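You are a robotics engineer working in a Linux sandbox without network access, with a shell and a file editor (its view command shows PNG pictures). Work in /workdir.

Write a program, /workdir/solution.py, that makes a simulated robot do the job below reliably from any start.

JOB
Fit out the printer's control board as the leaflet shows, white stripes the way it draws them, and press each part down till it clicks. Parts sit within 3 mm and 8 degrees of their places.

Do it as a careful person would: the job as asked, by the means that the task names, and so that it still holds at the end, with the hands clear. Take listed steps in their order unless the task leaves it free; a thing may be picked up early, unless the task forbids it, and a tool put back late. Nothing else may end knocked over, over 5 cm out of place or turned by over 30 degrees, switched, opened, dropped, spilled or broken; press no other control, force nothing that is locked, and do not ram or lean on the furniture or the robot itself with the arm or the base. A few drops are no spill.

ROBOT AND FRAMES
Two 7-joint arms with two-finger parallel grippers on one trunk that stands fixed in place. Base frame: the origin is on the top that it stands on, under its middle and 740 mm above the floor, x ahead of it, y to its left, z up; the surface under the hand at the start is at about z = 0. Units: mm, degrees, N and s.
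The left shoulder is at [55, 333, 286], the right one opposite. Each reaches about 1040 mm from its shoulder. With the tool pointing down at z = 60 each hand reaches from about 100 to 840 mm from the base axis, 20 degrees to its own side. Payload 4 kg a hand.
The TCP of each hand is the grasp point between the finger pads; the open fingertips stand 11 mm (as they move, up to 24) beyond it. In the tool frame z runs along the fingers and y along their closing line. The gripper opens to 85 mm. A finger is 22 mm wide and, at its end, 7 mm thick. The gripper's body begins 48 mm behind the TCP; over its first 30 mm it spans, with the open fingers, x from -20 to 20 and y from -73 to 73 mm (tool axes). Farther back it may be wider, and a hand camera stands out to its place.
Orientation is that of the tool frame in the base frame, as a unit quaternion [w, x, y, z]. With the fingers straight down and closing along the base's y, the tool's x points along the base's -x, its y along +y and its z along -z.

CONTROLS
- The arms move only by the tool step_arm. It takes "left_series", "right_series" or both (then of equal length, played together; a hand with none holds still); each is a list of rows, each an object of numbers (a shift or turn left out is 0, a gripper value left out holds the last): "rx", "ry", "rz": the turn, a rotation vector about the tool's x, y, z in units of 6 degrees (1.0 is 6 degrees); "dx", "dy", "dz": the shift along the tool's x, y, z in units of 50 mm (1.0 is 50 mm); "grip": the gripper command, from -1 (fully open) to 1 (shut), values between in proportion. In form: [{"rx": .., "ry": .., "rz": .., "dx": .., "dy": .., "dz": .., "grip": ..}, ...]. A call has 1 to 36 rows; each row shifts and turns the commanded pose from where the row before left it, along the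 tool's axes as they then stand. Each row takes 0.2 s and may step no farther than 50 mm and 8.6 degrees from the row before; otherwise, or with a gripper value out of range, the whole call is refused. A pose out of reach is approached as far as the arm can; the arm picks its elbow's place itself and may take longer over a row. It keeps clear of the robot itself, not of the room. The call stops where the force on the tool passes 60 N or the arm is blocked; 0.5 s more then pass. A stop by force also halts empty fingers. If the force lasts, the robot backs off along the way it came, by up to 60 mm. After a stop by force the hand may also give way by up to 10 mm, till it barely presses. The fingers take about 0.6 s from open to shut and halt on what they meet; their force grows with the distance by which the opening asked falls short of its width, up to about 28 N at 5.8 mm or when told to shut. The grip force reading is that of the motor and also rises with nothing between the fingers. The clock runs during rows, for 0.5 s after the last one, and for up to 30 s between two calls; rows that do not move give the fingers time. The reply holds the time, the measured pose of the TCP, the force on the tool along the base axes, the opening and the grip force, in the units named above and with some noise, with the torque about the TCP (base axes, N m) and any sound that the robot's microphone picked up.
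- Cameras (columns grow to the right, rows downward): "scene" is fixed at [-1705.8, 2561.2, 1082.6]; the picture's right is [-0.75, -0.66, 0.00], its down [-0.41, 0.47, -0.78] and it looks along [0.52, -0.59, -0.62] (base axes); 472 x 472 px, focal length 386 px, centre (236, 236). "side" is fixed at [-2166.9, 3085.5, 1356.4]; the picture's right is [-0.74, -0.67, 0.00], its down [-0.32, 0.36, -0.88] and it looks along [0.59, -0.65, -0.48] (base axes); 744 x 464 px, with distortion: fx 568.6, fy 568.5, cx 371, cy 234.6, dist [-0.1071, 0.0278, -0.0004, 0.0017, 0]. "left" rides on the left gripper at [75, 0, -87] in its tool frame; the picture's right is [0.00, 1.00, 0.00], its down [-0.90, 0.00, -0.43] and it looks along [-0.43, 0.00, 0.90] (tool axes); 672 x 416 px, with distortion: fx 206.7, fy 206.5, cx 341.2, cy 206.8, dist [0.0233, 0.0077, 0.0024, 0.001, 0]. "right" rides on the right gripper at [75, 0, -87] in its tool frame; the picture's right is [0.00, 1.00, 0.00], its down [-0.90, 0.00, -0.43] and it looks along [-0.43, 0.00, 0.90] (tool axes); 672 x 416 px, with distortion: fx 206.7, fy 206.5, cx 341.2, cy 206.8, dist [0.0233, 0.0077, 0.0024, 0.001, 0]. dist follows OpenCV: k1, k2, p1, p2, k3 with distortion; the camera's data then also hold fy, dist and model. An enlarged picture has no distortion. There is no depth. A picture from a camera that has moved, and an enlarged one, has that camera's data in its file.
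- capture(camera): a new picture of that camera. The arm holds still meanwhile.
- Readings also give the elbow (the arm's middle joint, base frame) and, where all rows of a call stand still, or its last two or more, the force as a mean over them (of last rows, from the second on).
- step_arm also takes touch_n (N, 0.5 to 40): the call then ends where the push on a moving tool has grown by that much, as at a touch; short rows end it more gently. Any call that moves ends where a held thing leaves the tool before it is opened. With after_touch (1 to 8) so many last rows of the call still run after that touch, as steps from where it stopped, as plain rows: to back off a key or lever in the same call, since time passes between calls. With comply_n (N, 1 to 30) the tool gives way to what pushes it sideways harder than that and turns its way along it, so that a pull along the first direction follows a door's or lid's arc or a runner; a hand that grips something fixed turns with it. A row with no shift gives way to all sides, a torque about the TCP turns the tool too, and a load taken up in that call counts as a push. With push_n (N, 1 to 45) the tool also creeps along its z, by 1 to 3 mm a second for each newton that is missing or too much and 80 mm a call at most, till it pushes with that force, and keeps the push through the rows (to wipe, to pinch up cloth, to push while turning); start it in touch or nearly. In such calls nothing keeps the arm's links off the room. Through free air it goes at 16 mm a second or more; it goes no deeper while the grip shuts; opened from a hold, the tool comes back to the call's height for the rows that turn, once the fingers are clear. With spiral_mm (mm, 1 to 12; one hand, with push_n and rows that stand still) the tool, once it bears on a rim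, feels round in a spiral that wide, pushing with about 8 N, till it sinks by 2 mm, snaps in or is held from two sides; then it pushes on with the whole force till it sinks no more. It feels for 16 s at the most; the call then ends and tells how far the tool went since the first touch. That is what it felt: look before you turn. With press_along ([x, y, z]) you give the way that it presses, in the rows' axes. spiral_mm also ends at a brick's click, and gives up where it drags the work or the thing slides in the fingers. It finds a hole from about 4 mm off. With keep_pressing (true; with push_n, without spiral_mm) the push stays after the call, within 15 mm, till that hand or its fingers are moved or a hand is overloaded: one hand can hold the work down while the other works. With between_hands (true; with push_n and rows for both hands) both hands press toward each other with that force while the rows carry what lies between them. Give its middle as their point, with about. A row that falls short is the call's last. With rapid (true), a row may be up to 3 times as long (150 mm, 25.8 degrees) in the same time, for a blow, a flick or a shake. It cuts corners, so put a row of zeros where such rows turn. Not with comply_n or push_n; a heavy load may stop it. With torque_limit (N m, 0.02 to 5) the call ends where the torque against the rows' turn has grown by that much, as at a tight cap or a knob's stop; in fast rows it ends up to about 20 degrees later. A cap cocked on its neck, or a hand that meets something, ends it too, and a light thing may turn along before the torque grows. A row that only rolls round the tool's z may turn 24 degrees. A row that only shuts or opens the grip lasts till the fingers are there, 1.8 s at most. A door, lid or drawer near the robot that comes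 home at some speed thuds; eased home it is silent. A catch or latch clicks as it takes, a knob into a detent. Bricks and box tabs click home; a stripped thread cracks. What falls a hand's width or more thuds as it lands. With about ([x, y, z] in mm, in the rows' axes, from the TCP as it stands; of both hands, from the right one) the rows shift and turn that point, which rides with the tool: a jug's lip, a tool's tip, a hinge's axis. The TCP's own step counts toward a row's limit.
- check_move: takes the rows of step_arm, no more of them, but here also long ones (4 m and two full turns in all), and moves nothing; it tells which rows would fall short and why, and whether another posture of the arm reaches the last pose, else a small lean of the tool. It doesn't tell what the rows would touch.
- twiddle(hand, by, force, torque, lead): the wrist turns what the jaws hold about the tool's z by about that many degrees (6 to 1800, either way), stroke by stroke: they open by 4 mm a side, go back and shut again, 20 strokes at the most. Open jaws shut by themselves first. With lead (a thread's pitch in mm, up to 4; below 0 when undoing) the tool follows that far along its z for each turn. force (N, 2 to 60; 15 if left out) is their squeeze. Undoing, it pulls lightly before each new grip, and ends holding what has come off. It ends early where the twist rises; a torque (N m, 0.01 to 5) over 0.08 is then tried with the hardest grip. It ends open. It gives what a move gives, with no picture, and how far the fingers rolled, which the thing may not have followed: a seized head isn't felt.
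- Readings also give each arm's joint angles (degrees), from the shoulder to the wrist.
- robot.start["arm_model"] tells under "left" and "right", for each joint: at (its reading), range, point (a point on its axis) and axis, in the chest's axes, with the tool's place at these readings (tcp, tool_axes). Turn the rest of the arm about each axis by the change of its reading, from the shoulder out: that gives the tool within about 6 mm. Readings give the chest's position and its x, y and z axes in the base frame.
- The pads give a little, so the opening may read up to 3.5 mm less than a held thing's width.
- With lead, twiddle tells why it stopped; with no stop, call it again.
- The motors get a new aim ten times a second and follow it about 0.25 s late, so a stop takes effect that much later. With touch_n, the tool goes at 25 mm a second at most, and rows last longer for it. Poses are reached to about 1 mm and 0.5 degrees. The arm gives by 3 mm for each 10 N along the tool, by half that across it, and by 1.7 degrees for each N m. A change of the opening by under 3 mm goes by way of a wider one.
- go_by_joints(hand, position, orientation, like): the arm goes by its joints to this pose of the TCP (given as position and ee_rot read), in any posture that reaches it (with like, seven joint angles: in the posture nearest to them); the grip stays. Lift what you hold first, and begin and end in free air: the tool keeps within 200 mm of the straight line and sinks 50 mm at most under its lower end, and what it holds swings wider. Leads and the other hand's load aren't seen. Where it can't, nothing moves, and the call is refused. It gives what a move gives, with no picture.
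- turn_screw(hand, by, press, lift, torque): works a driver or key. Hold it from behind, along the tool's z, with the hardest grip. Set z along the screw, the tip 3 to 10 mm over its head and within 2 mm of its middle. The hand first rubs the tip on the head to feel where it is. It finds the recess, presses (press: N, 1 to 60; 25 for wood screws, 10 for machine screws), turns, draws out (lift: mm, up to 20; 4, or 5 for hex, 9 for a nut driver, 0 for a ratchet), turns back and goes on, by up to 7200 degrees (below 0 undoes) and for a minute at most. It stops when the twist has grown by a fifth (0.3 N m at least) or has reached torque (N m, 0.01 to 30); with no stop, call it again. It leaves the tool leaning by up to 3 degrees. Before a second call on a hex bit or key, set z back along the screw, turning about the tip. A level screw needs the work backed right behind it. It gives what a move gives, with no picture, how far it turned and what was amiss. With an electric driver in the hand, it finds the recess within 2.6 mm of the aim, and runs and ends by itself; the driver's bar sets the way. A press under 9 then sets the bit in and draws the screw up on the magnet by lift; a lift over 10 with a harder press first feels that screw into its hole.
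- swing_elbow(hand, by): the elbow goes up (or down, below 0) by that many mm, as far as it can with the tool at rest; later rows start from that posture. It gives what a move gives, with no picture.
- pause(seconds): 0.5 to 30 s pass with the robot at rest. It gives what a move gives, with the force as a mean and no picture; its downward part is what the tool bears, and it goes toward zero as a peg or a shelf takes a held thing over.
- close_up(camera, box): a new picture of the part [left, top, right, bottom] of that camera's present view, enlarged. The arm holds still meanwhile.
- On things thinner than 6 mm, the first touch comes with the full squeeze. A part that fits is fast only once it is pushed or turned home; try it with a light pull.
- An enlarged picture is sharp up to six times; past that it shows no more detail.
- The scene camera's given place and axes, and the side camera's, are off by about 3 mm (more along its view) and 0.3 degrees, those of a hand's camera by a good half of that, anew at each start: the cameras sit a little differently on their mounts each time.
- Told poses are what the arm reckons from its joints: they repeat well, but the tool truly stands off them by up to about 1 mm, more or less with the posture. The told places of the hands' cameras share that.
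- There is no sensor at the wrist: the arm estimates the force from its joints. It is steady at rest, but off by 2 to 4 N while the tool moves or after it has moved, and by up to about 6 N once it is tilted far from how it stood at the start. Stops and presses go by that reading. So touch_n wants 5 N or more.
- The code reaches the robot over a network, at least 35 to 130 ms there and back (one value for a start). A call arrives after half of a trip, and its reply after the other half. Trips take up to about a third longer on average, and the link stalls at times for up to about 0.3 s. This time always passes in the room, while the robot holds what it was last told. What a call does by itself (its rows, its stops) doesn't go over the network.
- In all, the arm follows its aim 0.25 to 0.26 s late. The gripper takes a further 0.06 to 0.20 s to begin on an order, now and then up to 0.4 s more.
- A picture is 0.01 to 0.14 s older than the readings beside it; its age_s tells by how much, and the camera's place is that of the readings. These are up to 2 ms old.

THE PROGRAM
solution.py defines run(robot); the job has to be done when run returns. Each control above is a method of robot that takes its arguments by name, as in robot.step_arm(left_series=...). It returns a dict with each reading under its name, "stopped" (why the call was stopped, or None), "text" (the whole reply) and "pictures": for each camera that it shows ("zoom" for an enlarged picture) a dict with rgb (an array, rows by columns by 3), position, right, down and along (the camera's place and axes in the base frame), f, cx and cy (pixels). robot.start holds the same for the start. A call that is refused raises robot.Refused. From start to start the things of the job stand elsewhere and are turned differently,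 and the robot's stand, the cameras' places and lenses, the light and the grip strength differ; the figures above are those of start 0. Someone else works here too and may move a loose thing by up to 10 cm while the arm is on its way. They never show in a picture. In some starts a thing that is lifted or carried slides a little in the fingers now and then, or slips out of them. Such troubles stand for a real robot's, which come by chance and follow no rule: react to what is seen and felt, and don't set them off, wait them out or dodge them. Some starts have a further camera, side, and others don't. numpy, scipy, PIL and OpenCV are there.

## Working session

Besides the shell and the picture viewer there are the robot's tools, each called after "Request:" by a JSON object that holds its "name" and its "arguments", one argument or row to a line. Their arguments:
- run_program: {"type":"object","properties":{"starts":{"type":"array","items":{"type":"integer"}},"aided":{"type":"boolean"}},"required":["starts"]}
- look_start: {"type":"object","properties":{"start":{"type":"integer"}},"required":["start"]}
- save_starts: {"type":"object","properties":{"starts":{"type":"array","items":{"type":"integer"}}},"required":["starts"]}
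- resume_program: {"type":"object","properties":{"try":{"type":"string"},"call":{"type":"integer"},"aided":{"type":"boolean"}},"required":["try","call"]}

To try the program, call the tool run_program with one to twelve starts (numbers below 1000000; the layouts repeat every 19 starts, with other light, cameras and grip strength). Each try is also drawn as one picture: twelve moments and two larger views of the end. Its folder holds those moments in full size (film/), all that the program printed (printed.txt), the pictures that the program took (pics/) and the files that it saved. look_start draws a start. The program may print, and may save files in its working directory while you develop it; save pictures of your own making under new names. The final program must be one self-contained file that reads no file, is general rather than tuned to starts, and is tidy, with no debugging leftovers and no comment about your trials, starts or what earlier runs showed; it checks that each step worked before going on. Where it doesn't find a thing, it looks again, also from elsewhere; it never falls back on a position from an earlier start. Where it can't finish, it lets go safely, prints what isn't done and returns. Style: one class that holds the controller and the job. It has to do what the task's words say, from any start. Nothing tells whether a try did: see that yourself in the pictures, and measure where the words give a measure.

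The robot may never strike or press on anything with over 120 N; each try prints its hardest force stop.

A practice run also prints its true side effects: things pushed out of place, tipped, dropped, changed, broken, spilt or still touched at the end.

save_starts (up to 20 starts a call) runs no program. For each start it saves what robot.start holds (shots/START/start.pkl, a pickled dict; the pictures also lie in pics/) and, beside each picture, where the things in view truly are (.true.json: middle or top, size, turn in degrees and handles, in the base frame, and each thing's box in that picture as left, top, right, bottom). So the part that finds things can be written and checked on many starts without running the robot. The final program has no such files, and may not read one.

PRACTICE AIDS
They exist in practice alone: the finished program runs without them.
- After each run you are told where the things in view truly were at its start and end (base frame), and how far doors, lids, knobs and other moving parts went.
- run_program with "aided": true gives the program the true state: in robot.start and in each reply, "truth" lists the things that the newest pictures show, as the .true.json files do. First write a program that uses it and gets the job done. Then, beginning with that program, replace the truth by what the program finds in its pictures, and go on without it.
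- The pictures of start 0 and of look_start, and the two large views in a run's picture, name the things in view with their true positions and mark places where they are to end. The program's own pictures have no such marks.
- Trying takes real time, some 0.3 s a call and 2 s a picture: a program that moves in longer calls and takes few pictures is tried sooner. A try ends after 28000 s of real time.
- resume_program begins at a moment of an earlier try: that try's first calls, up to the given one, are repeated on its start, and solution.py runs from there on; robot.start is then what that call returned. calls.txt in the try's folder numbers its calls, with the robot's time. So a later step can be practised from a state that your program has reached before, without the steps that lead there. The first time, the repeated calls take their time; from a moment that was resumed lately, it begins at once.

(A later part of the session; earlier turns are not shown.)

```bash
cd /workdir && cat src/e_paint.py src/f_match.py
```

```text
# ------------------------------------------------------------------ colours
# Tones are hue, saturation and brightness, balanced so that the bench and the lightest things keep their colours.

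BENCH_COLOUR, LIGHT_COLOUR = np.array([0.762, 0.895, 1.0]), np.array([1.6, 1.555, 1.43])
ANY_HUE = (-180, 360)
PAINTS = {
    'bench': ((192, 217), (0.15, 0.32), (0.3, 1.35)),
    'blue': ((205, 232), (0.34, 2), (0.3, 9)),
    'green': ((110, 170), (0.2, 2), (0.15, 9)),
    'red': ((-15, 11), (0.25, 2), (0.2, 9)),
    'orange': ((12, 33), (0.38, 2), (0.2, 9)),
    'yellow': ((35, 60), (0.42, 2), (0.4, 9)),
    'purple': ((245, 295), (0.2, 2), (0.15, 9)),
    'brass': ((28, 62), (0.08, 0.6), (0.45, 9)),
    'tray': ((20, 65), (0.055, 0.28), (0.6, 9)),
    'black': (ANY_HUE, (-1, 0.2), (-1, 0.58)),
    'grey': (ANY_HUE, (-1, 0.11), (0.45, 1.35)),
    'pale': (ANY_HUE, (-1, 0.11), (0.7, 1.8)),
    'steel': (ANY_HUE, (-1, 0.14), (0.45, 9)),
    'plate': (ANY_HUE, (-1, 0.14), (0.45, 9)),
    'lacquer': ((65, 180), (0.07, 2), (0.1, 9)),
    'glare': (ANY_HUE, (-1, 0.24), (0.7, 9)),
    'white': (ANY_HUE, (-1, 0.16), (1.15, 9)),
}


def anchor_colours(views):
    """The commonest bluish colour in some pictures, and that of their lightest things."""
    logs = np.log(np.vstack([view.rgb[::8, ::8].reshape(-1, 3) for view in views]) + 6.0)
    tints, blueness = logs - logs.mean(1, keepdims=True), logs[:, 2] - logs[:, 0]
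    colour = np.median(logs[blueness > np.percentile(blueness, 80)], 0)
    for _ in range(5):
        alike = (np.linalg.norm(tints - colour + colour.mean(), axis=1) < 0.06) & (abs(logs.mean(1) - colour.mean()) < 0.4)
        colour = np.median(logs[alike], 0)
    lightest = logs[np.argsort(logs.mean(1))[int(0.95 * len(logs)):]]
    return np.exp(colour), np.exp(np.median(lightest, 0))


def tones_of(view, anchors):
    bench, light = anchors
    colours = cv2.GaussianBlur(np.float32(view.rgb), (0, 0), 0.7) + 6
    gains = np.log(BENCH_COLOUR / bench), np.log(LIGHT_COLOUR / light)
    lightness = np.clip((colours.mean(2, keepdims=True) - bench.mean()) / (light.mean() - bench.mean()), 0, 1)
    balanced = (colours * np.exp(gains[0] + lightness * (gains[1] - gains[0]))).astype(np.float32)
    tones = cv2.cvtColor(balanced, cv2.COLOR_RGB2HSV)
    tones[..., 0] = (tones[..., 0] + 35) % 360 - 35
    return tones


def share(tones, paint):
    """How well each pixel's tone suits a paint, from 0 to 1."""
    if ' or ' in paint:
        return np.maximum.reduce([share(tones, one) for one in paint.split(' or ')])
    result = 1.0
    for k, ((low, high), softness) in enumerate(zip(PAINTS[paint], (10, 0.06, 0.2))):
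        result = result * np.clip(np.minimum(tones[..., k] - low, high - tones[..., k]) / softness + 0.5, 0, 1)
    return result


def paint_of(name, colour):
    return name.replace('own', colour)


def silhouette(view, shape, frame, margin, boxes=None):
    """The pixels that a model's boxes, grown by a margin, cover."""
    mask = np.zeros(view.rgb.shape[:2], np.uint8)
    grown = carry(frame, shape.corners.reshape(-1, 8, 3) + margin * (2 * CORNERS - 1))
    for corners in grown if boxes is None else grown[boxes]:
        depth = (corners - view.pose[:3, 3]) @ view.pose[:3, 2] - 20
        ahead, behind = np.nonzero(np.outer(depth > 0, depth <= 0))
        cuts = corners[ahead] + (corners[behind] - corners[ahead]) * (depth[ahead] / (depth[ahead] - depth[behind]))[:, None]
        if depth.max() > 0:
            outline = project(view, np.vstack([corners[depth > 0], cuts]))
            cv2.fillConvexPoly(mask, cv2.convexHull(outline.astype(np.int32)), 1)
    return mask.view(bool)


def bare_board(view, frame):
    """For the paints of the board, how well each pixel suits it: the plate doesn't show through the circuit board,
    and what is lighter than that is round about lies on it, but for lettering and for glare, which has no edge."""
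    top = silhouette(view, model([PCB]), frame, -0.7)
    bare = top & ~silhouette(view, model(SOCKETS), frame, 1.0) & (share(view.tones, PCB[0]) > 0.5)
    if bare.sum() < 100:
        return {}
    shades, pixel = np.log(view.tones[..., 2] + 0.05), pixel_size(view, carry(frame, PCB_TOP * Z))
    filled = np.clip(np.where(bare, shades, np.median(shades[bare])) * 50 + 150, 0, 255).astype(np.uint8)
    around = cv2.medianBlur(cv2.resize(filled, None, fx=pixel / 2, fy=pixel / 2, interpolation=cv2.INTER_NEAREST), 25)
    suits = np.clip(2.5 - top * (shades - (cv2.resize(around, shades.shape[::-1]) - 150.0) / 50) / 0.14, 0, 1)
    patches = ndimage.label(top & (ndimage.gaussian_gradient_magnitude(shades, 1.5) < 0.02 + 0.02 * pixel))[0]
    green = np.bincount(patches.ravel(), (bare * suits * share(view.tones, 'lacquer')).ravel())
    smooth = (patches > 0) & (green[patches] * pixel ** 2 > 200)
    letters = silhouette(view, LETTERING, frame, 0.8) * (1 - share(view.tones, 'green'))
    return {'plate': ~top, PCB[0]: np.maximum.reduce([suits, letters, ndimage.binary_dilation(smooth, iterations=2)]).astype(np.float32)}


# ------------------------------------------------------------------ the plan of the bench
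# A plan is an array with a row for each CELL mm along y and a column for each along x.

CELL = 2.0
PLAN_X, PLAN_Y = np.arange(0, 860, CELL), np.arange(-780, 1100, CELL)


def cell_of(point):
    return abs(PLAN_Y - point[1]).argmin(), abs(PLAN_X - point[0]).argmin()


def plan_to_picture(view, height):
    lens = np.array([[view.fx, 0, view.cx], [0, view.fy, view.cy], [0, 0, 1]])
    return lens @ inverse(view.pose)[:3] @ np.array([[CELL, 0, PLAN_X[0]], [0, CELL, PLAN_Y[0]], [0, 0, height], [0, 0, 1]])


def plan_of(view, image, height):
    """An image of a view laid on the level plane at a height; NaN where it doesn't reach."""
    return cv2.warpPerspective(image.astype(np.float32), plan_to_picture(view, height), (len(PLAN_X), len(PLAN_Y)),
                               flags=cv2.INTER_LINEAR | cv2.WARP_INVERSE_MAP, borderValue=np.nan)


def paint_plan(views, paint, height):
    """How much of a paint the views show, on average, at each place at a height."""
    total, count = 0.0, 1e-3
    for view in views:
        plan = plan_of(view, share(view.tones, paint), height)
        total, count = total + np.nan_to_num(plan), count + np.isfinite(plan)
    return (total / count).astype(np.float32)


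def locate(views, shape, colour):
    """Some poses at which a big flat model, with bare bench round it, matches the paints from above, and how well."""
    ring = 8.0
    step = 2 * CELL
    reach = math.ceil((np.hypot(*shape.size[:2]) / 2 + ring) / step)
    line = np.arange(-2 * reach, 2 * reach + 1) * CELL
    spots = np.stack([*np.meshgrid(line, line), np.full((len(line),) * 2, 100.0)], -1)
    distance, which, _ = cast(shape, spots.reshape(-1, 3), np.tile(-Z, (spots[..., 0].size, 1)))
    paints = np.where(np.isfinite(distance), np.array([paint_of(name, colour) for name in shape.paints])[which], '')
    paints[(paints == '') & (abs(spots[..., :2]) < shape.size[:2] / 2 + ring).all(-1).ravel()] = 'bench'
    layers = []
    for paint in set(paints) - {''}:
        mask = paints == paint
        height = np.median(np.maximum(0, 100 - distance[mask]))
        layers.append((cv2.pyrDown(paint_plan(views, paint, height)), mask.reshape(len(line), -1) / np.float32(mask.sum() ** 0.75)))
    yaws, scores, found = np.arange(0, 360, 5), [], []
    for yaw in yaws:
        rotation = cv2.getRotationMatrix2D((2 * reach, 2 * reach), -int(yaw), 1)
        scores.append(sum(cv2.filter2D(plan, -1, cv2.pyrDown(cv2.warpAffine(kernel, rotation, kernel.shape)),
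                                       borderType=cv2.BORDER_CONSTANT) for plan, kernel in layers))
    scores = np.array(scores) * 4 / sum(kernel.sum() for _, kernel in layers)
    while len(found) < 3:
        k, row, column = np.unravel_index(scores.argmax(), scores.shape)
        found.append((pose((PLAN_X[2 * column], PLAN_Y[2 * row], 0), turn(Z, yaws[k])), scores.max()))
        scores[:, max(0, row - 20):row + 20, max(0, column - 20):column + 20] = 0
    return found


def rectangles(mask):
    """Covers a mask with rectangles: first row, first column, rows and columns of each."""
    left = mask.copy()
    for row, column in np.argwhere(mask):
        if left[row, column]:
            columns = np.argmin(np.append(mask[row, column:], False))
            rows = np.argmin(np.append(mask[row:, column:column + columns].all(1), False))
            left[row:row + rows, column:column + columns] = False
            yield row, column, rows, columns


def opened(mask, size):
    """The parts of a plan's mask that are at least so many mm wide."""
    square = np.ones((int(size / CELL) | 1,) * 2, np.uint8)
    return cv2.morphologyEx(mask.astype(np.uint8), cv2.MORPH_OPEN, square).view(bool)


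def boxes_over(heights):
    """Boxes that cover a plan of heights."""
    heights, step = ndimage.maximum_filter(heights, 3)[1::3, 1::3], 3 * CELL
    levels = (0, 14, 24, 40, 60, 85, 110, 140, 170, 200, 235, 275, 360)
    return [box('', columns * step, rows * step, 0, top, PLAN_X[1] + (column + (columns - 1) / 2) * step,
                PLAN_Y[1] + (row + (rows - 1) / 2) * step)
            for below, top in zip(levels, levels[1:]) if ((heights > below) & (heights <= top)).any()
            for row, column, rows, columns in rectangles(heights > below)]


def big_heights(big, lofty, board):
    """How tall the big things of a plan may be. The one that stands by the board is the leaflet, which leans back.

    lofty is what shows well above the bench: it adds things whose sides mirror the bench.
    """
    patches, count = ndimage.label(big)
    leaflet = np.zeros(big.shape, bool)
    if count and board is not None:
        nearness = 1 / (100 + np.hypot(PLAN_X - board[0, 3], PLAN_Y[:, None] - board[1, 3])) ** 2
        leaflet = patches == 1 + np.argmax(ndimage.sum(nearness, patches, range(1, count + 1)))
    index, others = np.arange(len(PLAN_X)), big & ~leaflet
    depth = CELL * (index - np.maximum.accumulate(np.where(leaflet, 0, index), 1))
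    lofty = opened(lofty, 30) & ndimage.maximum_filter(others, (int(260 / CELL), int(30 / CELL)))
    return np.maximum.reduce([np.minimum(2.05 * depth + 5, 275) * leaflet, 140 * ndimage.maximum_filter(others | lofty, 5),
                              360 * ndimage.binary_dilation(opened(others, 100), iterations=15, mask=others)])


def bench_outline(bare):
    """From the plan of bare bench: the plan of the whole bench top, and the pose of the wall behind it."""
    patches = ndimage.label(opened(bare, 14))[0]
    rows, columns = np.nonzero((patches > 0) & (np.bincount(patches.ravel())[patches] * CELL ** 2 > 12000))
    hull = cv2.convexHull(np.column_stack([columns, rows]).astype(np.int32))[:, 0]
    sides = np.roll(hull, -1, 0) - hull
    far = (sides[:, 1] - 5 * abs(sides[:, 0])).argmax()
    slope = sides[far, 0] / sides[far, 1]
    corner = round(hull[far, 0] - slope * hull[far, 1])
    top = cv2.fillConvexPoly(np.zeros(bare.shape, np.uint8), cv2.convexHull(np.vstack([hull, (corner, 0)]).astype(np.int32)), 1)
    return ndimage.binary_erosion(top, iterations=3), pose((PLAN_X[0] + CELL * corner, PLAN_Y[0], 0), turn(Z, -math.degrees(slope)))


# ------------------------------------------------------------------ telling a part and its pose

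PATCH, SPINS = 32, 36


def templates(shape):
    """How a model looks from all round: the axes of each look in its frame, and a mask for each paint."""
    heights = np.linspace(-1, 1, 242)[1:-1]
    around = np.arange(len(heights)) * math.pi * (3 - math.sqrt(5))
    level = np.sqrt(1 - heights ** 2)
    axes = np.array([aligning(Z, along) for along in np.column_stack([level * np.cos(around), level * np.sin(around), heights])])
    cell = np.linalg.norm(shape.size) / (PATCH - 3)
    line = (np.arange(PATCH) - (PATCH - 1) / 2) * cell
    grid = np.stack([*np.meshgrid(line, line), np.full((PATCH, PATCH), -100)], -1).reshape(-1, 3)
    labels = []
    for look in axes:
        distance, which, _ = cast(shape, shape.middle + grid @ look.T, np.tile(look[:, 2], (len(grid), 1)))
        labels.append(np.where(np.isfinite(distance), np.array(shape.paints)[which], ''))
    return Record(axes=axes, cell=cell, masks={paint: (np.array(labels) == paint).astype(np.float32) for paint in set(shape.paints)})


def evidence(painted, usual):
    """How much more each pixel speaks for a paint than for the background, from -1 to 1.

    usual is how well the background explains each pixel, and NaN where nothing can be told.
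    """
    return np.nan_to_num(np.log((painted + 0.1) / (usual + 0.1)) / math.log(11))


def area_of(paint, tones, usual):
    """How many of some pixels plainly speak for a paint."""
    return (evidence(share(tones, paint), usual) > 0.5).sum()


def likely_poses(view, point, kind, colour, count):
    """The poses near a point at which a part best explains a view, each with the area (mm2) that speaks for it."""
    looks, room = kind.templates, 6
    axes = aligning(view.pose[:3, 2], point - view.pose[:3, 3]) @ view.pose[:3, :3]
    side = PATCH + 2 * room
    line = (np.arange(3 * side) - (3 * side - 1) / 2) * looks.cell / 2
    pixels = project(view, point + np.stack(np.meshgrid(line, line), -1) @ axes[:, :2].T)
    tones, usual = sample(view.tones, pixels), np.where(inside(view, pixels), sample(view.usual, pixels), np.nan)
    scores = 0.0
    for paint, masks in looks.masks.items():
        image = cv2.blur(evidence(share(tones, paint_of(paint, colour)), usual).astype(np.float32), (3, 3))
        spun = []
        for spin in range(SPINS):
            linear = 2 * turn(Z, 360 * spin / SPINS)[:2, :2]
            matrix = np.column_stack([linear, (3 * side - 1) / 2 - linear.sum(1) * (side - 1) / 2])
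            spun.append(cv2.warpAffine(image, matrix, (side, side), flags=cv2.INTER_LINEAR | cv2.WARP_INVERSE_MAP))
        windows = np.lib.stride_tricks.sliding_window_view(np.array(spun), (PATCH, PATCH), (1, 2))
        scores = scores + windows.reshape(-1, PATCH * PATCH) @ masks.T
    scores = scores.reshape(SPINS, -1, len(looks.axes)) * looks.cell ** 2
    shifts, scores = scores.argmax(1).ravel(), scores.max(1).ravel()
    spins = np.array([axes @ turn(Z, 360 * spin / SPINS) for spin in range(SPINS)])
    rotations = (spins[:, None] @ looks.axes.transpose(0, 2, 1)).reshape(-1, 3, 3)
    ranks, found = scores + 0.05 * abs(scores.max()) * (abs(rotations[:, 2]).max(1) > 0.985), []
    while len(found) < count:
        best = ranks.argmax()
        row, column = divmod(shifts[best], 2 * room + 1)
        middle = point + spins[best // len(looks.axes)] @ (column - room, row - room, 0) * looks.cell
        found.append((pose(middle - rotations[best] @ kind.looks.middle, rotations[best]), scores[best]))
        for same in kind.turns:
            ranks[np.einsum('nij,ij->n', rotations, rotations[best] @ same[:3, :3]) > 2.75] = -np.inf
    return found


def paint_match(view, shape, frame, colour, unexplained=0.0):
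    """How well a view bears out a model at a pose: by its paints (-1 to 1), and by the shades of its faces (0 to 1).

    unexplained is the area (mm2) of the blob that the model should account for.
    """
    outline = project(view, carry(frame, shape.corners))
    grid = np.stack(np.meshgrid(*np.linspace(outline.min(0), outline.max(0), 60).T), -1)
    rays = rays_through(view, grid).reshape(-1, 3) @ frame[:3, :3]
    distance, which, face = cast(shape, carry(inverse(frame), view.pose[:3, 3]), rays)
    tones, usual = sample(view.tones, grid).reshape(-1, 3), sample(view.usual, grid).ravel()
    seen = np.isfinite(distance + usual) & inside(view, grid).ravel()
    if seen.sum() < 20:
        return 0.0, 0.0
    tones, usual, which, face = tones[seen], usual[seen], which[seen], face[seen]
    paints, index = np.unique(shape.paints, return_inverse=True)
    speaking = sum(evidence(share(tones[index[which] == k], paint_of(paint, colour)), usual[index[which] == k]).sum()
                   for k, paint in enumerate(paints))
    cell = np.ptp(outline, axis=0).prod() * (pixel_size(view, carry(frame, shape.middle)) / 59) ** 2
    possible = max(evidence(1.0, usual).sum(), unexplained / cell, 0.3 * len(usual))
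    tops = np.unique(shape.high[:, 2], return_inverse=True)[1]
    groups = np.unique((tops[which] * len(paints) + index[which]) * 6 + face, return_inverse=True)[1]
    shades = np.log(tones[:, 2] + 0.1)
    means = np.bincount(groups, shades) / np.bincount(groups)
    return max(-1.0, speaking / possible), means[groups].var() / (shades.var() + 0.003)


def own_colour(view, shape, frame, colour):
    """How well a colour suits the faces of a model that bear the part's own, from 0 to 1; 0 where few of them show."""
    outline = project(view, carry(frame, shape.corners))
    grid = np.stack(np.meshgrid(*np.linspace(outline.min(0), outline.max(0), 60).T), -1)
    distance, which, _ = cast(shape, carry(inverse(frame), view.pose[:3, 3]), rays_through(view, grid).reshape(-1, 3) @ frame[:3, :3])
    own = np.isfinite(distance) & (np.array(shape.paints)[which] == 'own')
    return float(share(sample(view.tones, grid).reshape(-1, 3)[own], colour).mean()) if own.sum() > 400 else 0.0


def blob_near(view, point):
    """The pixels of what the background doesn't explain at a point, thin lines left out."""
    pixel = pixel_size(view, point)
    disc = cv2.getStructuringElement(cv2.MORPH_ELLIPSE, (int(2.2 / pixel) | 1,) * 2)
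    mask = cv2.morphologyEx(((view.usual < 0.5) & view.ground).astype(np.uint8), cv2.MORPH_OPEN, disc)
    patches = ndimage.label(cv2.morphologyEx(mask, cv2.MORPH_CLOSE, disc))[0]
    rows, columns = np.nonzero(patches)
    nearness = np.exp(-np.square((np.column_stack([columns, rows]) - project(view, point)) * pixel / 12).sum(1))
    weights = np.bincount(patches[rows, columns], nearness, minlength=1) * pixel ** 2
    return (patches == weights.argmax()) & (weights.max() > 3)


def laid_flat(kind, frame):
    """The nearest pose at which a face of a part's body is level."""
    up = abs(frame[2, :3]).argmax()
    rotation = aligning(frame[:3, up] * np.sign(frame[2, up]), Z) @ frame[:3, :3]
    return pose(carry(frame, kind.body.middle) - rotation @ kind.body.middle, rotation)


def outlines_apart(kind, a, b):
    """How far the corners of a part's body at one pose are, at the most, from those at another."""
    return np.linalg.norm(carry(a, kind.body.corners)[:, None] - carry(b, kind.body.corners), axis=2).min(1).max()


def look_alikes(kind, frame):
    """The poses at which a part's body has about the same outline as at this one."""
    body, rotations = kind.body, []
    for other in Rotation.create_group('O').as_matrix():
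        fresh = not any(np.allclose(other, known @ same[:3, :3]) for known in rotations for same in kind.turns)
        if fresh and np.allclose(abs(other) @ body.size, body.size, rtol=0.2):
            rotations.append(other)
    return [frame @ pose(body.middle - rotation @ body.middle, rotation) for rotation in rotations]


def stripe_turn(view, kind, frame):
    """The turn about its z that puts a part's stripe, if it has one, where a view shows it; None where that isn't plain."""
    if 'white' not in kind.looks.paints:
        return pose()
    if angle(frame[:3, 2], view.pose[:3, 3] - frame[:3, 3]) > 75:
        return None
    stripe = kind.looks.paints.index('white')
    low, high = kind.looks.low[stripe], kind.looks.high[stripe]
    edge, outward = min(low[1], high[1], key=abs), np.sign(low[1])
    spots = np.array([[(x, edge + outward * y, high[2]) for x in np.linspace(0.8 * low[0], 0.8 * high[0], 15)]
                      for y in (1.2, 0.7, -0.7, -1.2)])
    turns = [pose(rotation=turn(Z, yaw)) for yaw in range(0, 360, 90 if np.ptp(kind.body.size[:2]) < 1 else 180)]
    shades = np.log([sample(view.rgb, project(view, carry(frame @ one, spots))).min(-1) + 6 for one in turns])
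    contrasts = np.median(shades[:, :2].mean(1) - shades[:, 2:].mean(1), 1)
    second, best = np.sort(contrasts)[-2:]
    return turns[contrasts.argmax()] if best > max(0.18, second + 0.1) else None


def squeezed(hold, grip):
    """How a part that lay at a pose in the tool's frame sits once the pads have shut round a point of it."""
    across = abs(hold[1, :3]).argmax()
    rotation = aligning(hold[:3, across] * np.sign(hold[1, across]), Y) @ hold[:3, :3]
    return pose(carry(hold, grip) * (1, 0, 1) - rotation @ grip, rotation)


def fit_in_fingers(view, kind, colour, hold):
    """A held part's pose in the tool's frame, and how firm that fit is. hold is where it was; it may have slid since."""
    back, middle = inverse(view.tool), carry(hold, kind.body.middle)
    local = Record(**{**vars(view), 'pose': back @ view.pose})
    occluders = [(shape, back @ frame) for shape, frame in view.occluders]
    across = unit(np.cross(Y, middle - local.pose[:3, 3]))

    def fitted(shift, lean, freedom, reaches):
        start = pose(middle + shift * across, turn(Y, lean)) @ shifted(hold, -middle)
        frame = refine([local], kind.looks, start, freedom, reaches, occluders)[0]
        firm = firmness(local, kind.looks, frame, occluders, ways=[90], unseen=0.5)
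        change = 0.03 * np.linalg.norm(carry(frame, kind.body.middle) - middle) + 0.008 * apart(hold, frame)[1]
        shades = paint_match(view, kind.looks, view.tool @ frame, colour)[1]
        return Record(frame=frame, firm=firm, rank=firm + 0.4 * shades - change)

    answers = [fitted(0, 0, (0.3, 0.3, 0.3, 0.4, 0.4, 0.4), (0.8, 0.6, 0.4))]
    answers[0].rank += 0.1
    if answers[0].firm < 0.8:
        answers += [fitted(shift, lean, (0.8, 0.3, 0.8, 0.5, 3, 0.5), (1.2, 0.8, 0.5, 0.4))
                    for shift in (0, -1.2, 1.2, -2.5, 2.5, -4.5, 4.5, -6.5, 6.5) for lean in (0, -8, 8, -16, 16, -26, 26)]
    best = max(answers, key=lambda one: one.rank)
    return best.frame, best.firm
```

```bash
cd /workdir && cat src/q_hands.py src/r_job.py
```

```text
    # -------------------------------------------------------------- checking from close by

    def view_of(self, hand, part, frame):
        """A close picture of where a part should be."""
        looks = part.kind.looks
        return self.explain(self.look_at(hand, carry(frame, looks.middle + (looks.size + 14) * (CORNERS - 0.5))), [part])

    def sight(self, hand, part, frame, reach=2.5):
        """Fits the pose of a part that lies within reach of a pose to a new picture. Gives the pose and how firm the fit is."""
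        kind, view = part.kind, self.view_of(hand, part, frame)
        occluders, answers = view.occluders + self.scenery(), []

        def answer(start, flat):
            if flat and apart(start, laid_flat(kind, start))[1] > 12:
                return
            start = self.settle(kind, laid_flat(kind, start), view.pose[:3, 3], 4) if flat else start
            result = refine([view], kind.looks, start, (2, 2, 0.3, 0.2, 0.2, 5) if flat else (2, 2, 2, 5, 5, 5),
                            np.geomspace(reach, 0.4, 5), occluders)[0]
            answers.append(Record(frame=result if flat else self.settle(kind, result, view.pose[:3, 3], 5, True), flat=flat,
                                  firm=firmness(view, kind.looks, result, occluders),
                                  colours=paint_match(view, kind.looks, result, part.colour)[0]))

        answer(frame, True)
        if not answers or answers[0].firm < 0.8:
            answer(frame, False)
            answer(answers[-1].frame, True)
        best = max(answers, key=lambda one: one.firm + 0.12 * one.flat)
        stripe = stripe_turn(view, kind, best.frame)
        if stripe is not None and apart(stripe, pose())[1] > 1:
            answer(best.frame @ stripe, best.flat)
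            best = answers[-1]
        best.stripe_seen = stripe is not None
        return best

    def read_stripe(self, part):
        """Looks at a part's top to see which way its stripe lies."""
        hand = self.go_and_see(carry(part.frame, part.kind.looks.middle), [], 90, part.frame[:3, 2])
        seen = hand and self.sight(hand, part, part.frame)
        if seen and seen.firm > 0.5:
            part.frame, part.stripe_seen = seen.frame, seen.stripe_seen

    def look_again(self, part):
        """Forgets where a part lay, and looks for it at that place."""
        hint = Record(part=part, frame=part.frame, sure=True)
        self.lost_at, part.frame = carry(part.frame, part.kind.looks.middle), None
        self.examine(self.lost_at, [part], [hint])

    def still_held(self, hand):
        """Tells whether the fingers still hold something, and takes the part for lost if they don't."""
        load = self.held[hand]
        if load and self.gap(hand) < 0.3 * load.gap:
            self.lost_at = self.places[cell_of(carry(self.tool(hand) @ load.hold, load.part.kind.looks.middle))]
            self.held[hand], self.dropped = None, True
        return self.held[hand] is not None

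    def check_hold(self, hand):
        """Sees how the held part sits in the fingers. Tells whether it is the part and the hold that were reckoned with."""
        if not self.still_held(hand):
            return False
        load = self.held[hand]
        part, kind, before = load.part, load.part.kind, load.hold
        view = self.view_of(hand, part, self.tool(hand) @ before)
        hold, load.firm = fit_in_fingers(view, kind, part.colour, load.taken)
        load.known = load.firm > 0.4
        if not load.known:
            return False
        shown = max((other for other in self.parts if other.kind is kind and not other.fitted),
                    key=lambda other: own_colour(view, kind.looks, view.tool @ hold, other.colour) + 0.25 * (other is part))
        if shown is not part:
            part.frame, shown.frame, load.part = shown.frame, None, shown
            part.stripe_seen, shown.stripe_seen = shown.stripe_seen, part.stripe_seen
        stripe = stripe_turn(view, kind, view.tool @ hold)
        load.hold, shown.stripe_seen = (hold, shown.stripe_seen) if stripe is None else (hold @ stripe, True)
        if apart(load.taken, load.hold)[0] > 1 or apart(load.taken, load.hold)[1] > 1:
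            load.taken = load.hold
        distance, turned = apart(before, load.hold)
        return shown is part and distance < 4 and turned < 8

    def check_board(self, hand, point, size):
        """Fits the board's pose to a picture of the patch round a point. Tells whether the board is still there."""
        fitted = [part for part in self.parts if part.fitted]
        view = self.explain(self.look_at(hand, point + size * (CORNERS - 0.5) * (1, 1, 0)), fitted)
        frame, support = refine([view], self.board_model(), self.board, (2, 2, 0.5, 0.1, 0.1, 0.7), (3, 2, 1.5, 1, 0.6), view.occluders)
        if support > 0.4:
            self.place_board(pose(frame[:3, 3], aligning(frame[:3, 2], Z) @ frame[:3, :3]))
        return support > 0.4

    def find_board(self, hand):
        """Looks for the board from higher up, after it has been moved."""
        for _ in range(2):
            self.slide(hand, self.backed_off(self.aim[hand], 70))
            column, row = project(self.camera(hand, self.tool(hand)), self.board[:3, 3]).clip((210, 130), (462, 286))
            view = self.explain(self.zoom(hand, (column - 210, row - 130, column + 210, row + 130)))
            frame = self.find_flat([view], self.board_model())
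            if frame is not None:
                self.place_board(frame)
                return True
        return False

    # -------------------------------------------------------------- picking up and setting down

    def in_the_way(self, part):
        """A loose neighbour that has to be taken away before the fingers can get at a part, or None."""
        if not part.stuck or np.isfinite(self.reach_costs(part, part.frame)).any():
            return None
        loose = [(apart(part.frame, other.frame)[0], other) for other in self.parts
                 if other is not part and other.frame is not None and not other.fitted]
        for distance, other in sorted(loose, key=lambda one: one[0]):
            if (distance < 55 + other.kind.solid.size.max() / 2 and np.isfinite(self.reach_costs(other, other.frame)).any()
                    and (part.stuck > 3 or np.isfinite(self.reach_costs(part, part.frame, other)).any())):
                return other
        return None

    def pick(self, part):
        """Takes a part up in a hold that leads on to its seat."""
        if not part.stripe_seen and part.frame[2, 2] > -0.2:
            self.read_stripe(part)
        move = self.plan(part, self.reach_costs(part, part.frame), part.frame[:3, 3])
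        if move is None:
            if part.stuck:
                self.nudge(part)
                part.shunned = 0.0
            part.stuck += 1
            self.look_again(part)
            return
        hand, grasp, width = move.hand, part.kind.grasps.tools[move.grasp], part.kind.grasps.widths[move.grasp]
        planned, hover = part.frame, self.backed_off(part.frame @ grasp, HOVER)
        self.use(hand)
        self.set_gap(hand, width + PLAY)
        if not self.travel(hand, hover):
            self.shun(part, hand, grasp)
            return
        for distance, pace, reach in ((18, 10, 2.5), (0, 3, 1.2)):
            seen = self.sight(hand, part, part.frame, reach)
            part.stripe_seen |= seen.stripe_seen
            gone = seen.firm < (0.4 if seen.colours > 0.3 else 0.58)
            part.frame = part.frame if gone else seen.frame
            off, turned = apart(planned, part.frame)
            if gone or off > 4 or turned > 8:
                self.slide(hand, hover)
                if gone:
                    self.look_again(part)
                return
            target = self.backed_off(part.frame @ grasp, distance)
            above = lowest(target, fingertip_corners(width)) - lowest(part.frame, part.kind.solid.corners)
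            if not self.slide(hand, shifted(target, -(above + 0.7) * (above < 1.2) * Z), pace, touch_n=8):
                break
        if apart(part.frame @ grasp, self.tool(hand))[0] < 3 and self.take(hand, part, grasp, width):
            return
        self.slide(hand, self.backed_off(self.aim[hand], HOVER), 10)
        self.shun(part, hand, grasp)
        self.look_again(part)

    def take(self, hand, part, grasp, width):
        """Shuts the fingers on a part and lifts it. Tells whether they met it."""
        self.set_gap(hand, 0)
        if not -4.5 < self.gap(hand) - width < 2.5:
            self.set_gap(hand, width + PLAY)
            return False
        hold = squeezed(inverse(self.tool(hand)) @ part.frame, carry(grasp, (0, 0, fingertip(width) - 5)))
        self.held[hand] = Record(part=part, hold=hold, taken=hold, width=width, gap=self.gap(hand), origin=part.frame,
                                 known=True, firm=1.0, misses=0)
        part.frame, part.merit = None, 1.0
        if self.slide(hand, shifted(self.aim[hand], 8 * Z), 4):
            self.slide(hand, self.backed_off(self.aim[hand], HOVER - 8), 10)
        self.check_hold(hand)
        return True

    def let_go(self, hand):
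        """Takes the push off a part that has been set down, opens the fingers and draws them out."""
        load, here = self.held[hand], self.tool(hand)
        load.part.frame = here @ load.hold
        self.slide(hand, shifted(here, (self.aim[hand][:3, 3] - here[:3, 3]).clip(-0.8, 0.8)), 2)
        self.set_gap(hand, load.width + PLAY)
        self.held[hand] = None
        self.slide(hand, self.backed_off(self.aim[hand], 12), 4)
        self.slide(hand, self.backed_off(self.aim[hand], HOVER - 12), 12)

    def set_down(self, hand, frame):
        """Sets the held part down on the bench at a pose, and sees how it has come to rest."""
        load = self.held[hand]
        part, known = load.part, load.known
        if not self.travel(hand, self.backed_off(frame @ inverse(load.hold), HOVER)):
            self.shun(part, hand, inverse(load.hold))
            load.misses += 1
            return
        if known and not self.check_hold(hand):
            return
        target = frame @ inverse(load.hold)
        if self.slide(hand, shifted(target, (6 if known else 25) * Z), 10):
            self.slide(hand, shifted(target, -(1.5 if known else 15) * Z), 1.5, touch_n=6)
        if self.still_held(hand):
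            self.let_go(hand)
            seen = self.sight(hand, part, frame)
            part.frame, part.staged, part.stripe_seen = seen.frame, part.staged + 1, part.stripe_seen or seen.stripe_seen
            if seen.firm < 0.6 or not known:
                self.look_again(part)

    def put_aside(self, hand):
        """Sets the held part down at a free place, lying as it lay before."""
        load = self.held[hand]
        rest = laid_flat(load.part.kind, load.origin)
        places = [shifted(rest, spot - (*rest[:2, 3], lowest(rest, load.part.kind.solid.corners)))
                  for spot in self.free_spots(load.part, self.tool(hand)[:3, 3])[:6]] + [load.origin]
        self.set_down(hand, places[load.misses % len(places)])

    # -------------------------------------------------------------- fitting

    def deliver(self, hand):
        """Brings the held part to its seat or, where this hold doesn't serve, to the bench."""
        load, here = self.held[hand], self.tool(hand)[:3, 3]
        part, tools, held = load.part, load.part.kind.grasps.tools, inverse(load.hold)
        unlike = np.linalg.norm(tools[:, :3, 3] - held[:3, 3], axis=1) + 25 * np.linalg.norm(tools[:, :3, :3] - held[:3, :3], axis=(1, 2))
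        unlike -= unlike.min()
        first = np.where(np.outer([one == hand for one in HANDS], unlike < 2), unlike, np.inf)
        move = self.plan(part, first, here, seat=load.misses < 2) if load.known and load.misses < 5 else None
        if move is None:
            self.put_aside(hand)
        elif move.stage is not None:
            self.set_down(hand, move.stage)
        else:
            self.insert(hand, move.turned)

    def insert(self, hand, turned):
        """Lines the held part up over its seat by sight, presses it down till it clicks, and lets it go."""
        load = self.held[hand]
        part, entry = load.part, load.part.kind.entry

        def over_seat(height):
            return shifted(self.board @ part.seat @ turned @ inverse(load.hold), height * Z)

        hover = self.backed_off(over_seat(entry + 6), HOVER - 10)
        if not self.travel(hand, hover):
            load.misses += 1
            return
        if not self.check_board(hand, self.board[:3, 3] + PCB_TOP * Z, 200):
            load.misses += not self.find_board(hand)
            return
        if not self.check_hold(hand):
            return
        if not part.stripe_seen:
            self.shun(part, hand, inverse(load.hold))
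        ready = (part.stripe_seen and self.slide(hand, over_seat(entry + 5), 10, touch_n=10) and self.check_hold(hand)
                 and self.check_board(hand, carry(self.board, part.seat[:3, 3]), 110 + 0.5 * part.kind.body.size[0])
                 and self.slide(hand, over_seat(entry + 2), 2))
        clicked = ready and self.press_in(hand, over_seat(0), entry)
        if not self.still_held(hand):
            return
        x, y, height = (self.tool(hand) - over_seat(0))[:3, 3]
        if clicked or ready and height < entry - 1.5 and math.hypot(x, y) < 2.5:
            self.let_go(hand)
            part.turned = turned
            self.check_seat(hand, part, clicked)
        else:
            load.misses += 1
            if self.slide(hand, shifted(self.tool(hand), max(1, entry + 5 - height) * Z), 4):
                self.slide(hand, hover)

    def press_in(self, hand, seated, entry):
        """Presses the held part down, and feels round for the way in if it doesn't go. Tells whether it clicked."""
        self.sounds.clear()
        for depth in (entry - 7, min(entry - 11, -4), -8):
            if not self.slide(hand, shifted(seated, depth * Z), 2) or 'snap' in self.sounds or self.force(hand)[2] > 14:
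                break
        if 'snap' not in self.sounds and self.still_held(hand):
            self.slide(hand, self.tool(hand), 4)
            self.state = self.heed(self.robot.step_arm(
                **{hand + '_series': [{'dz': 0.0}] * 3}, push_n=22, spiral_mm=2.5, press_along=(-self.tool(hand)[2, :3]).tolist()))
            self.aim[hand] = self.tool(hand)
        return self.sounds[-1:] == ['snap']

    # -------------------------------------------------------------- working with the fingertips

    def bring_tips(self, tools, gaps, costs):
        """Brings the fingers to near the best of some tool poses. Gives the hand and that pose, or None twice."""
        some, obstacles, choices = np.flatnonzero(np.isfinite(costs)), self.obstacles(), []
        for hand in HANDS if len(some) else ():
            total = costs[some] + self.arm_costs(hand, tools[some], obstacles) + (hand != self.working)
            choices += [(cost + apart(tools[k], self.tool(hand))[1] / 180, hand, k) for k, cost in zip(some, total) if np.isfinite(cost)]
        for _, hand, k in sorted(choices)[:3]:
            self.use(hand)
            self.set_gap(hand, gaps[k])
            if self.travel(hand, self.backed_off(tools[k], HOVER - 10)):
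                self.slide(hand, self.backed_off(tools[k], 10), 10, touch_n=10)
                return hand, tools[k]
        return None, None

    def tips_away(self, hand):
        self.slide(hand, self.backed_off(self.tool(hand), 10), 4)
        self.slide(hand, self.backed_off(self.aim[hand], HOVER - 10))

    def pushers(self, part, heading, length):
        """Tool poses at which a fingertip stands just behind a part to push it along a heading, with openings and costs."""
        axes, heights = turn(Z, heading), carry(part.frame, part.kind.solid.corners)[:, 2]
        middle, way = carry(part.frame, part.kind.body.middle) * (1, 1, 0), axes[:, 0]
        steps, found = np.arange(0, part.kind.solid.size.max() / 2 + 30), []
        for gap, sides in ((0, (-7, 7)), (60, (30, 37)), (60, (-30, -37))):
            tip, tools, costs = np.array([(x * PAD_WIDTH / 2, y, fingertip(gap)) for x in (-1, 1) for y in sides]), [], []
            for yaw, ahead, aside, high, offset in itertools.product(range(0, 360, 90), *[(-30, 0, 30)] * 2, (0, 1), range(-8, 9, 4)):
                rotation = axes @ turn(Y, ahead) @ turn(X, aside) @ turn(Z, yaw) @ DOWN
                corners = tip @ rotation.T
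                foot = corners[corners[:, 2] < corners[:, 2].min() + 0.1].mean(0)
                height = heights.max() - 3 if high else heights.min() + 1.8
                tools.append(pose(middle + offset * axes[:, 1] + height * Z - foot, rotation))
                costs.append(high + abs(offset) / 4 + abs(aside) / 20 + (yaw % 180 == 0) * (0.5 + gap / 100))
            clear = np.array([clearance(self.hand_bodies(pose(-step * way) @ tools, gap), solids(part.kind.solid, part.frame, 0.0), 3.0)
                              for step in steps]) > 2.2
            found += [(shifted(tool, -steps[first] * way), gap, cost) for tool, first, cost in zip(tools, clear.argmax(0), costs) if first]
        tools, gaps, costs = (np.array(column) for column in zip(*found))
        costs += self.finger_costs(tools, gaps, self.obstacles(), 0)
        for some in np.linspace(0, length + 2, 4)[1:]:
            costs += self.finger_costs(pose(some * way) @ tools, gaps, self.obstacles(without=[part]), 0) / 3
        return tools, gaps, costs

    def nudge(self, part):
        """Pushes a part that the fingers can't get round to a freer place."""
        solid, obstacles, choices = part.kind.solid, self.obstacles(without=[part]), []
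        rest = laid_flat(part.kind, part.frame)
        rest[2, 3] += lowest(part.frame, solid.corners) - lowest(rest, solid.corners)
        for heading in range(0, 360, 30):
            shifts = np.array([pose(step * turn(Z, heading)[:, 0]) for step in range(0, 31, 3)])
            room = clearance(solids(solid, shifts @ shifted(part.frame, 2.5 * Z), 0.0), obstacles)
            free = np.argmin(np.append(room >= min(0, room[0] - 0.3), False)) - 1
            for k in {min(free, 5), free} - {0, 1}:
                cost = (self.reach_costs(part, shifts[k] @ rest) + part.kind.grasps.costs).min()
                choices.append((min(cost, 20) - 0.2 * k + 0.3 * part.stuck * self.random.normal(), heading, 3 * k))
        for _, heading, length in sorted(choices):
            (hand, tool), way = self.bring_tips(*self.pushers(part, heading, length)), turn(Z, heading)[:, 0]
            if hand:
                if self.slide(hand, tool, 3, touch_n=8):
                    self.slide(hand, shifted(tool, (length + 2) * way), 3, touch_n=10)
                    part.frame = shifted(part.frame, ((self.tool(hand) - tool)[:3, 3] @ way - 2) * way)
                    self.slide(hand, shifted(self.aim[hand], -2 * way), 3)
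                self.tips_away(hand)
                self.set_gap(hand, 40)
                return

    def press_home(self, part):
        """Presses a part that stands in its seat down with the shut fingertips. Tells whether it clicked."""
        top = carry(part.frame, part.kind.solid.high[:, 2].max() * Z)
        axes = [self.board[:3, :3] @ turn(Z, yaw) @ DOWN @ turn(Y, lean) for yaw in range(0, 360, 30) for lean in range(-45, 46, 15)]
        tools = np.array([pose(top - rotation @ (-np.sign(rotation[2, 0].round(3)) * PAD_WIDTH / 2, 0, fingertip(0)), rotation)
                          for rotation in axes])
        shut = np.zeros(len(tools))
        hand, tool = self.bring_tips(tools, shut, 4 * self.finger_costs(pose(-4 * Z) @ tools, shut, self.obstacles(without=[part]), 0))
        if hand is None:
            return False
        self.sounds.clear()
        self.slide(hand, shifted(tool, 3 * Z), 3)
        for depth in (7, 11, 15, 19):
            if not self.slide(hand, shifted(tool, -depth * Z), 2) or 'snap' in self.sounds or self.force(hand)[2] > 30:
                break
        self.tips_away(hand)
        return self.sounds[-1:] == ['snap']

    def check_seat(self, hand, part, clicked):
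        """Sees whether a part that has been let go sits in its place, and presses it home if it hasn't just clicked."""
        seat, looks = self.board @ part.seat @ part.turned, part.kind.looks
        clicked, before, part.fitted = clicked and self.sounds[-1:] != ['pop'], part.fitted, False
        view = self.view_of(hand, part, seat)
        occluders = view.occluders + self.scenery()
        frames = [refine([view], looks, shifted(seat, height * Z), (1, 1, 1, 2, 2, 2), (1.5, 1, 0.6, 0.4), occluders)[0]
                  for height in (0, 2, 4)[:1 if clicked else 3]]
        part.frame = max(frames, key=lambda frame: firmness(view, looks, frame, occluders))
        offset, firm = part.frame[:3, 3] - seat[:3, 3], firmness(view, looks, part.frame, occluders)
        in_place = np.linalg.norm(offset[:2]) < 2 and apart(seat, part.frame)[1] < 7 and firm > (0.25 if clicked else 0.5)
        if in_place and (clicked or self.press_home(part) or before):
            part.fitted, part.frame = True, seat
        elif firm < 0.5:
            self.look_again(part)

    # -------------------------------------------------------------- the job

    def fit(self, part):
        """Gets one part into its seat, whatever state it is found in. Tells whether that worked."""
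        surveys = self.surveys
        for _ in range(50):
            if part.fitted or part.stuck > 10 or self.surveys > surveys + 3 and part.frame is None and not self.held[self.working]:
                break
            self.leniency = 0.04 + 0.02 * (self.surveys - surveys)
            if self.still_held(self.working):
                self.deliver(self.working)
            elif part.frame is None or self.board is None:
                self.find(part)
            else:
                self.pick(self.in_the_way(part) or part)
        return part.fitted

    def find(self, part):
        """Looks for a part where it was dropped, and else over the whole bench."""
        dropped, self.dropped = self.dropped, False
        if dropped:
            self.set_gap(self.working, 40)
        if not (dropped and self.examine(self.lost_at, [part])):
            self.survey()

    def review(self):
        """After something was heard to come loose: looks at each fitted part that isn't covered, and presses it down again."""
        self.loosened = False
        for part in [part for part in self.parts if part.fitted]:
            point = carry(part.frame, part.kind.solid.high[:, 2].max() * Z)
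            covered = any(cast(other.kind.solid, carry(inverse(other.frame), point), Z[None])[0][0] < 60
                          for other in self.parts if other.fitted and other is not part)
            hand = None if covered else self.go_and_see(point, [], 70 + part.kind.looks.size.max())
            if hand and self.check_board(hand, point, 200):
                self.check_seat(hand, part, False)

    def work(self):
        """Takes the leaflet's steps in their order, as far as they succeed."""
        for hand in HANDS:
            x, y, _ = self.tool(hand)[:3, 3]
            self.slide(hand, pose((min(x, 420), y, 360), DOWN), 40)
        self.survey()
        for _ in range(2 * len(self.parts)):
            waiting = [part for part in self.parts if not part.fitted]
            if not waiting or not self.fit(waiting[0]):
                break
            if self.loosened:
                self.review()

    def clear_up(self):
        """Puts down what is still held, and takes both hands out of the way."""
        for hand in HANDS:
            for _ in range(5):
                if self.still_held(hand):
                    self.put_aside(hand)
        for hand in HANDS:
            self.park(hand)
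```

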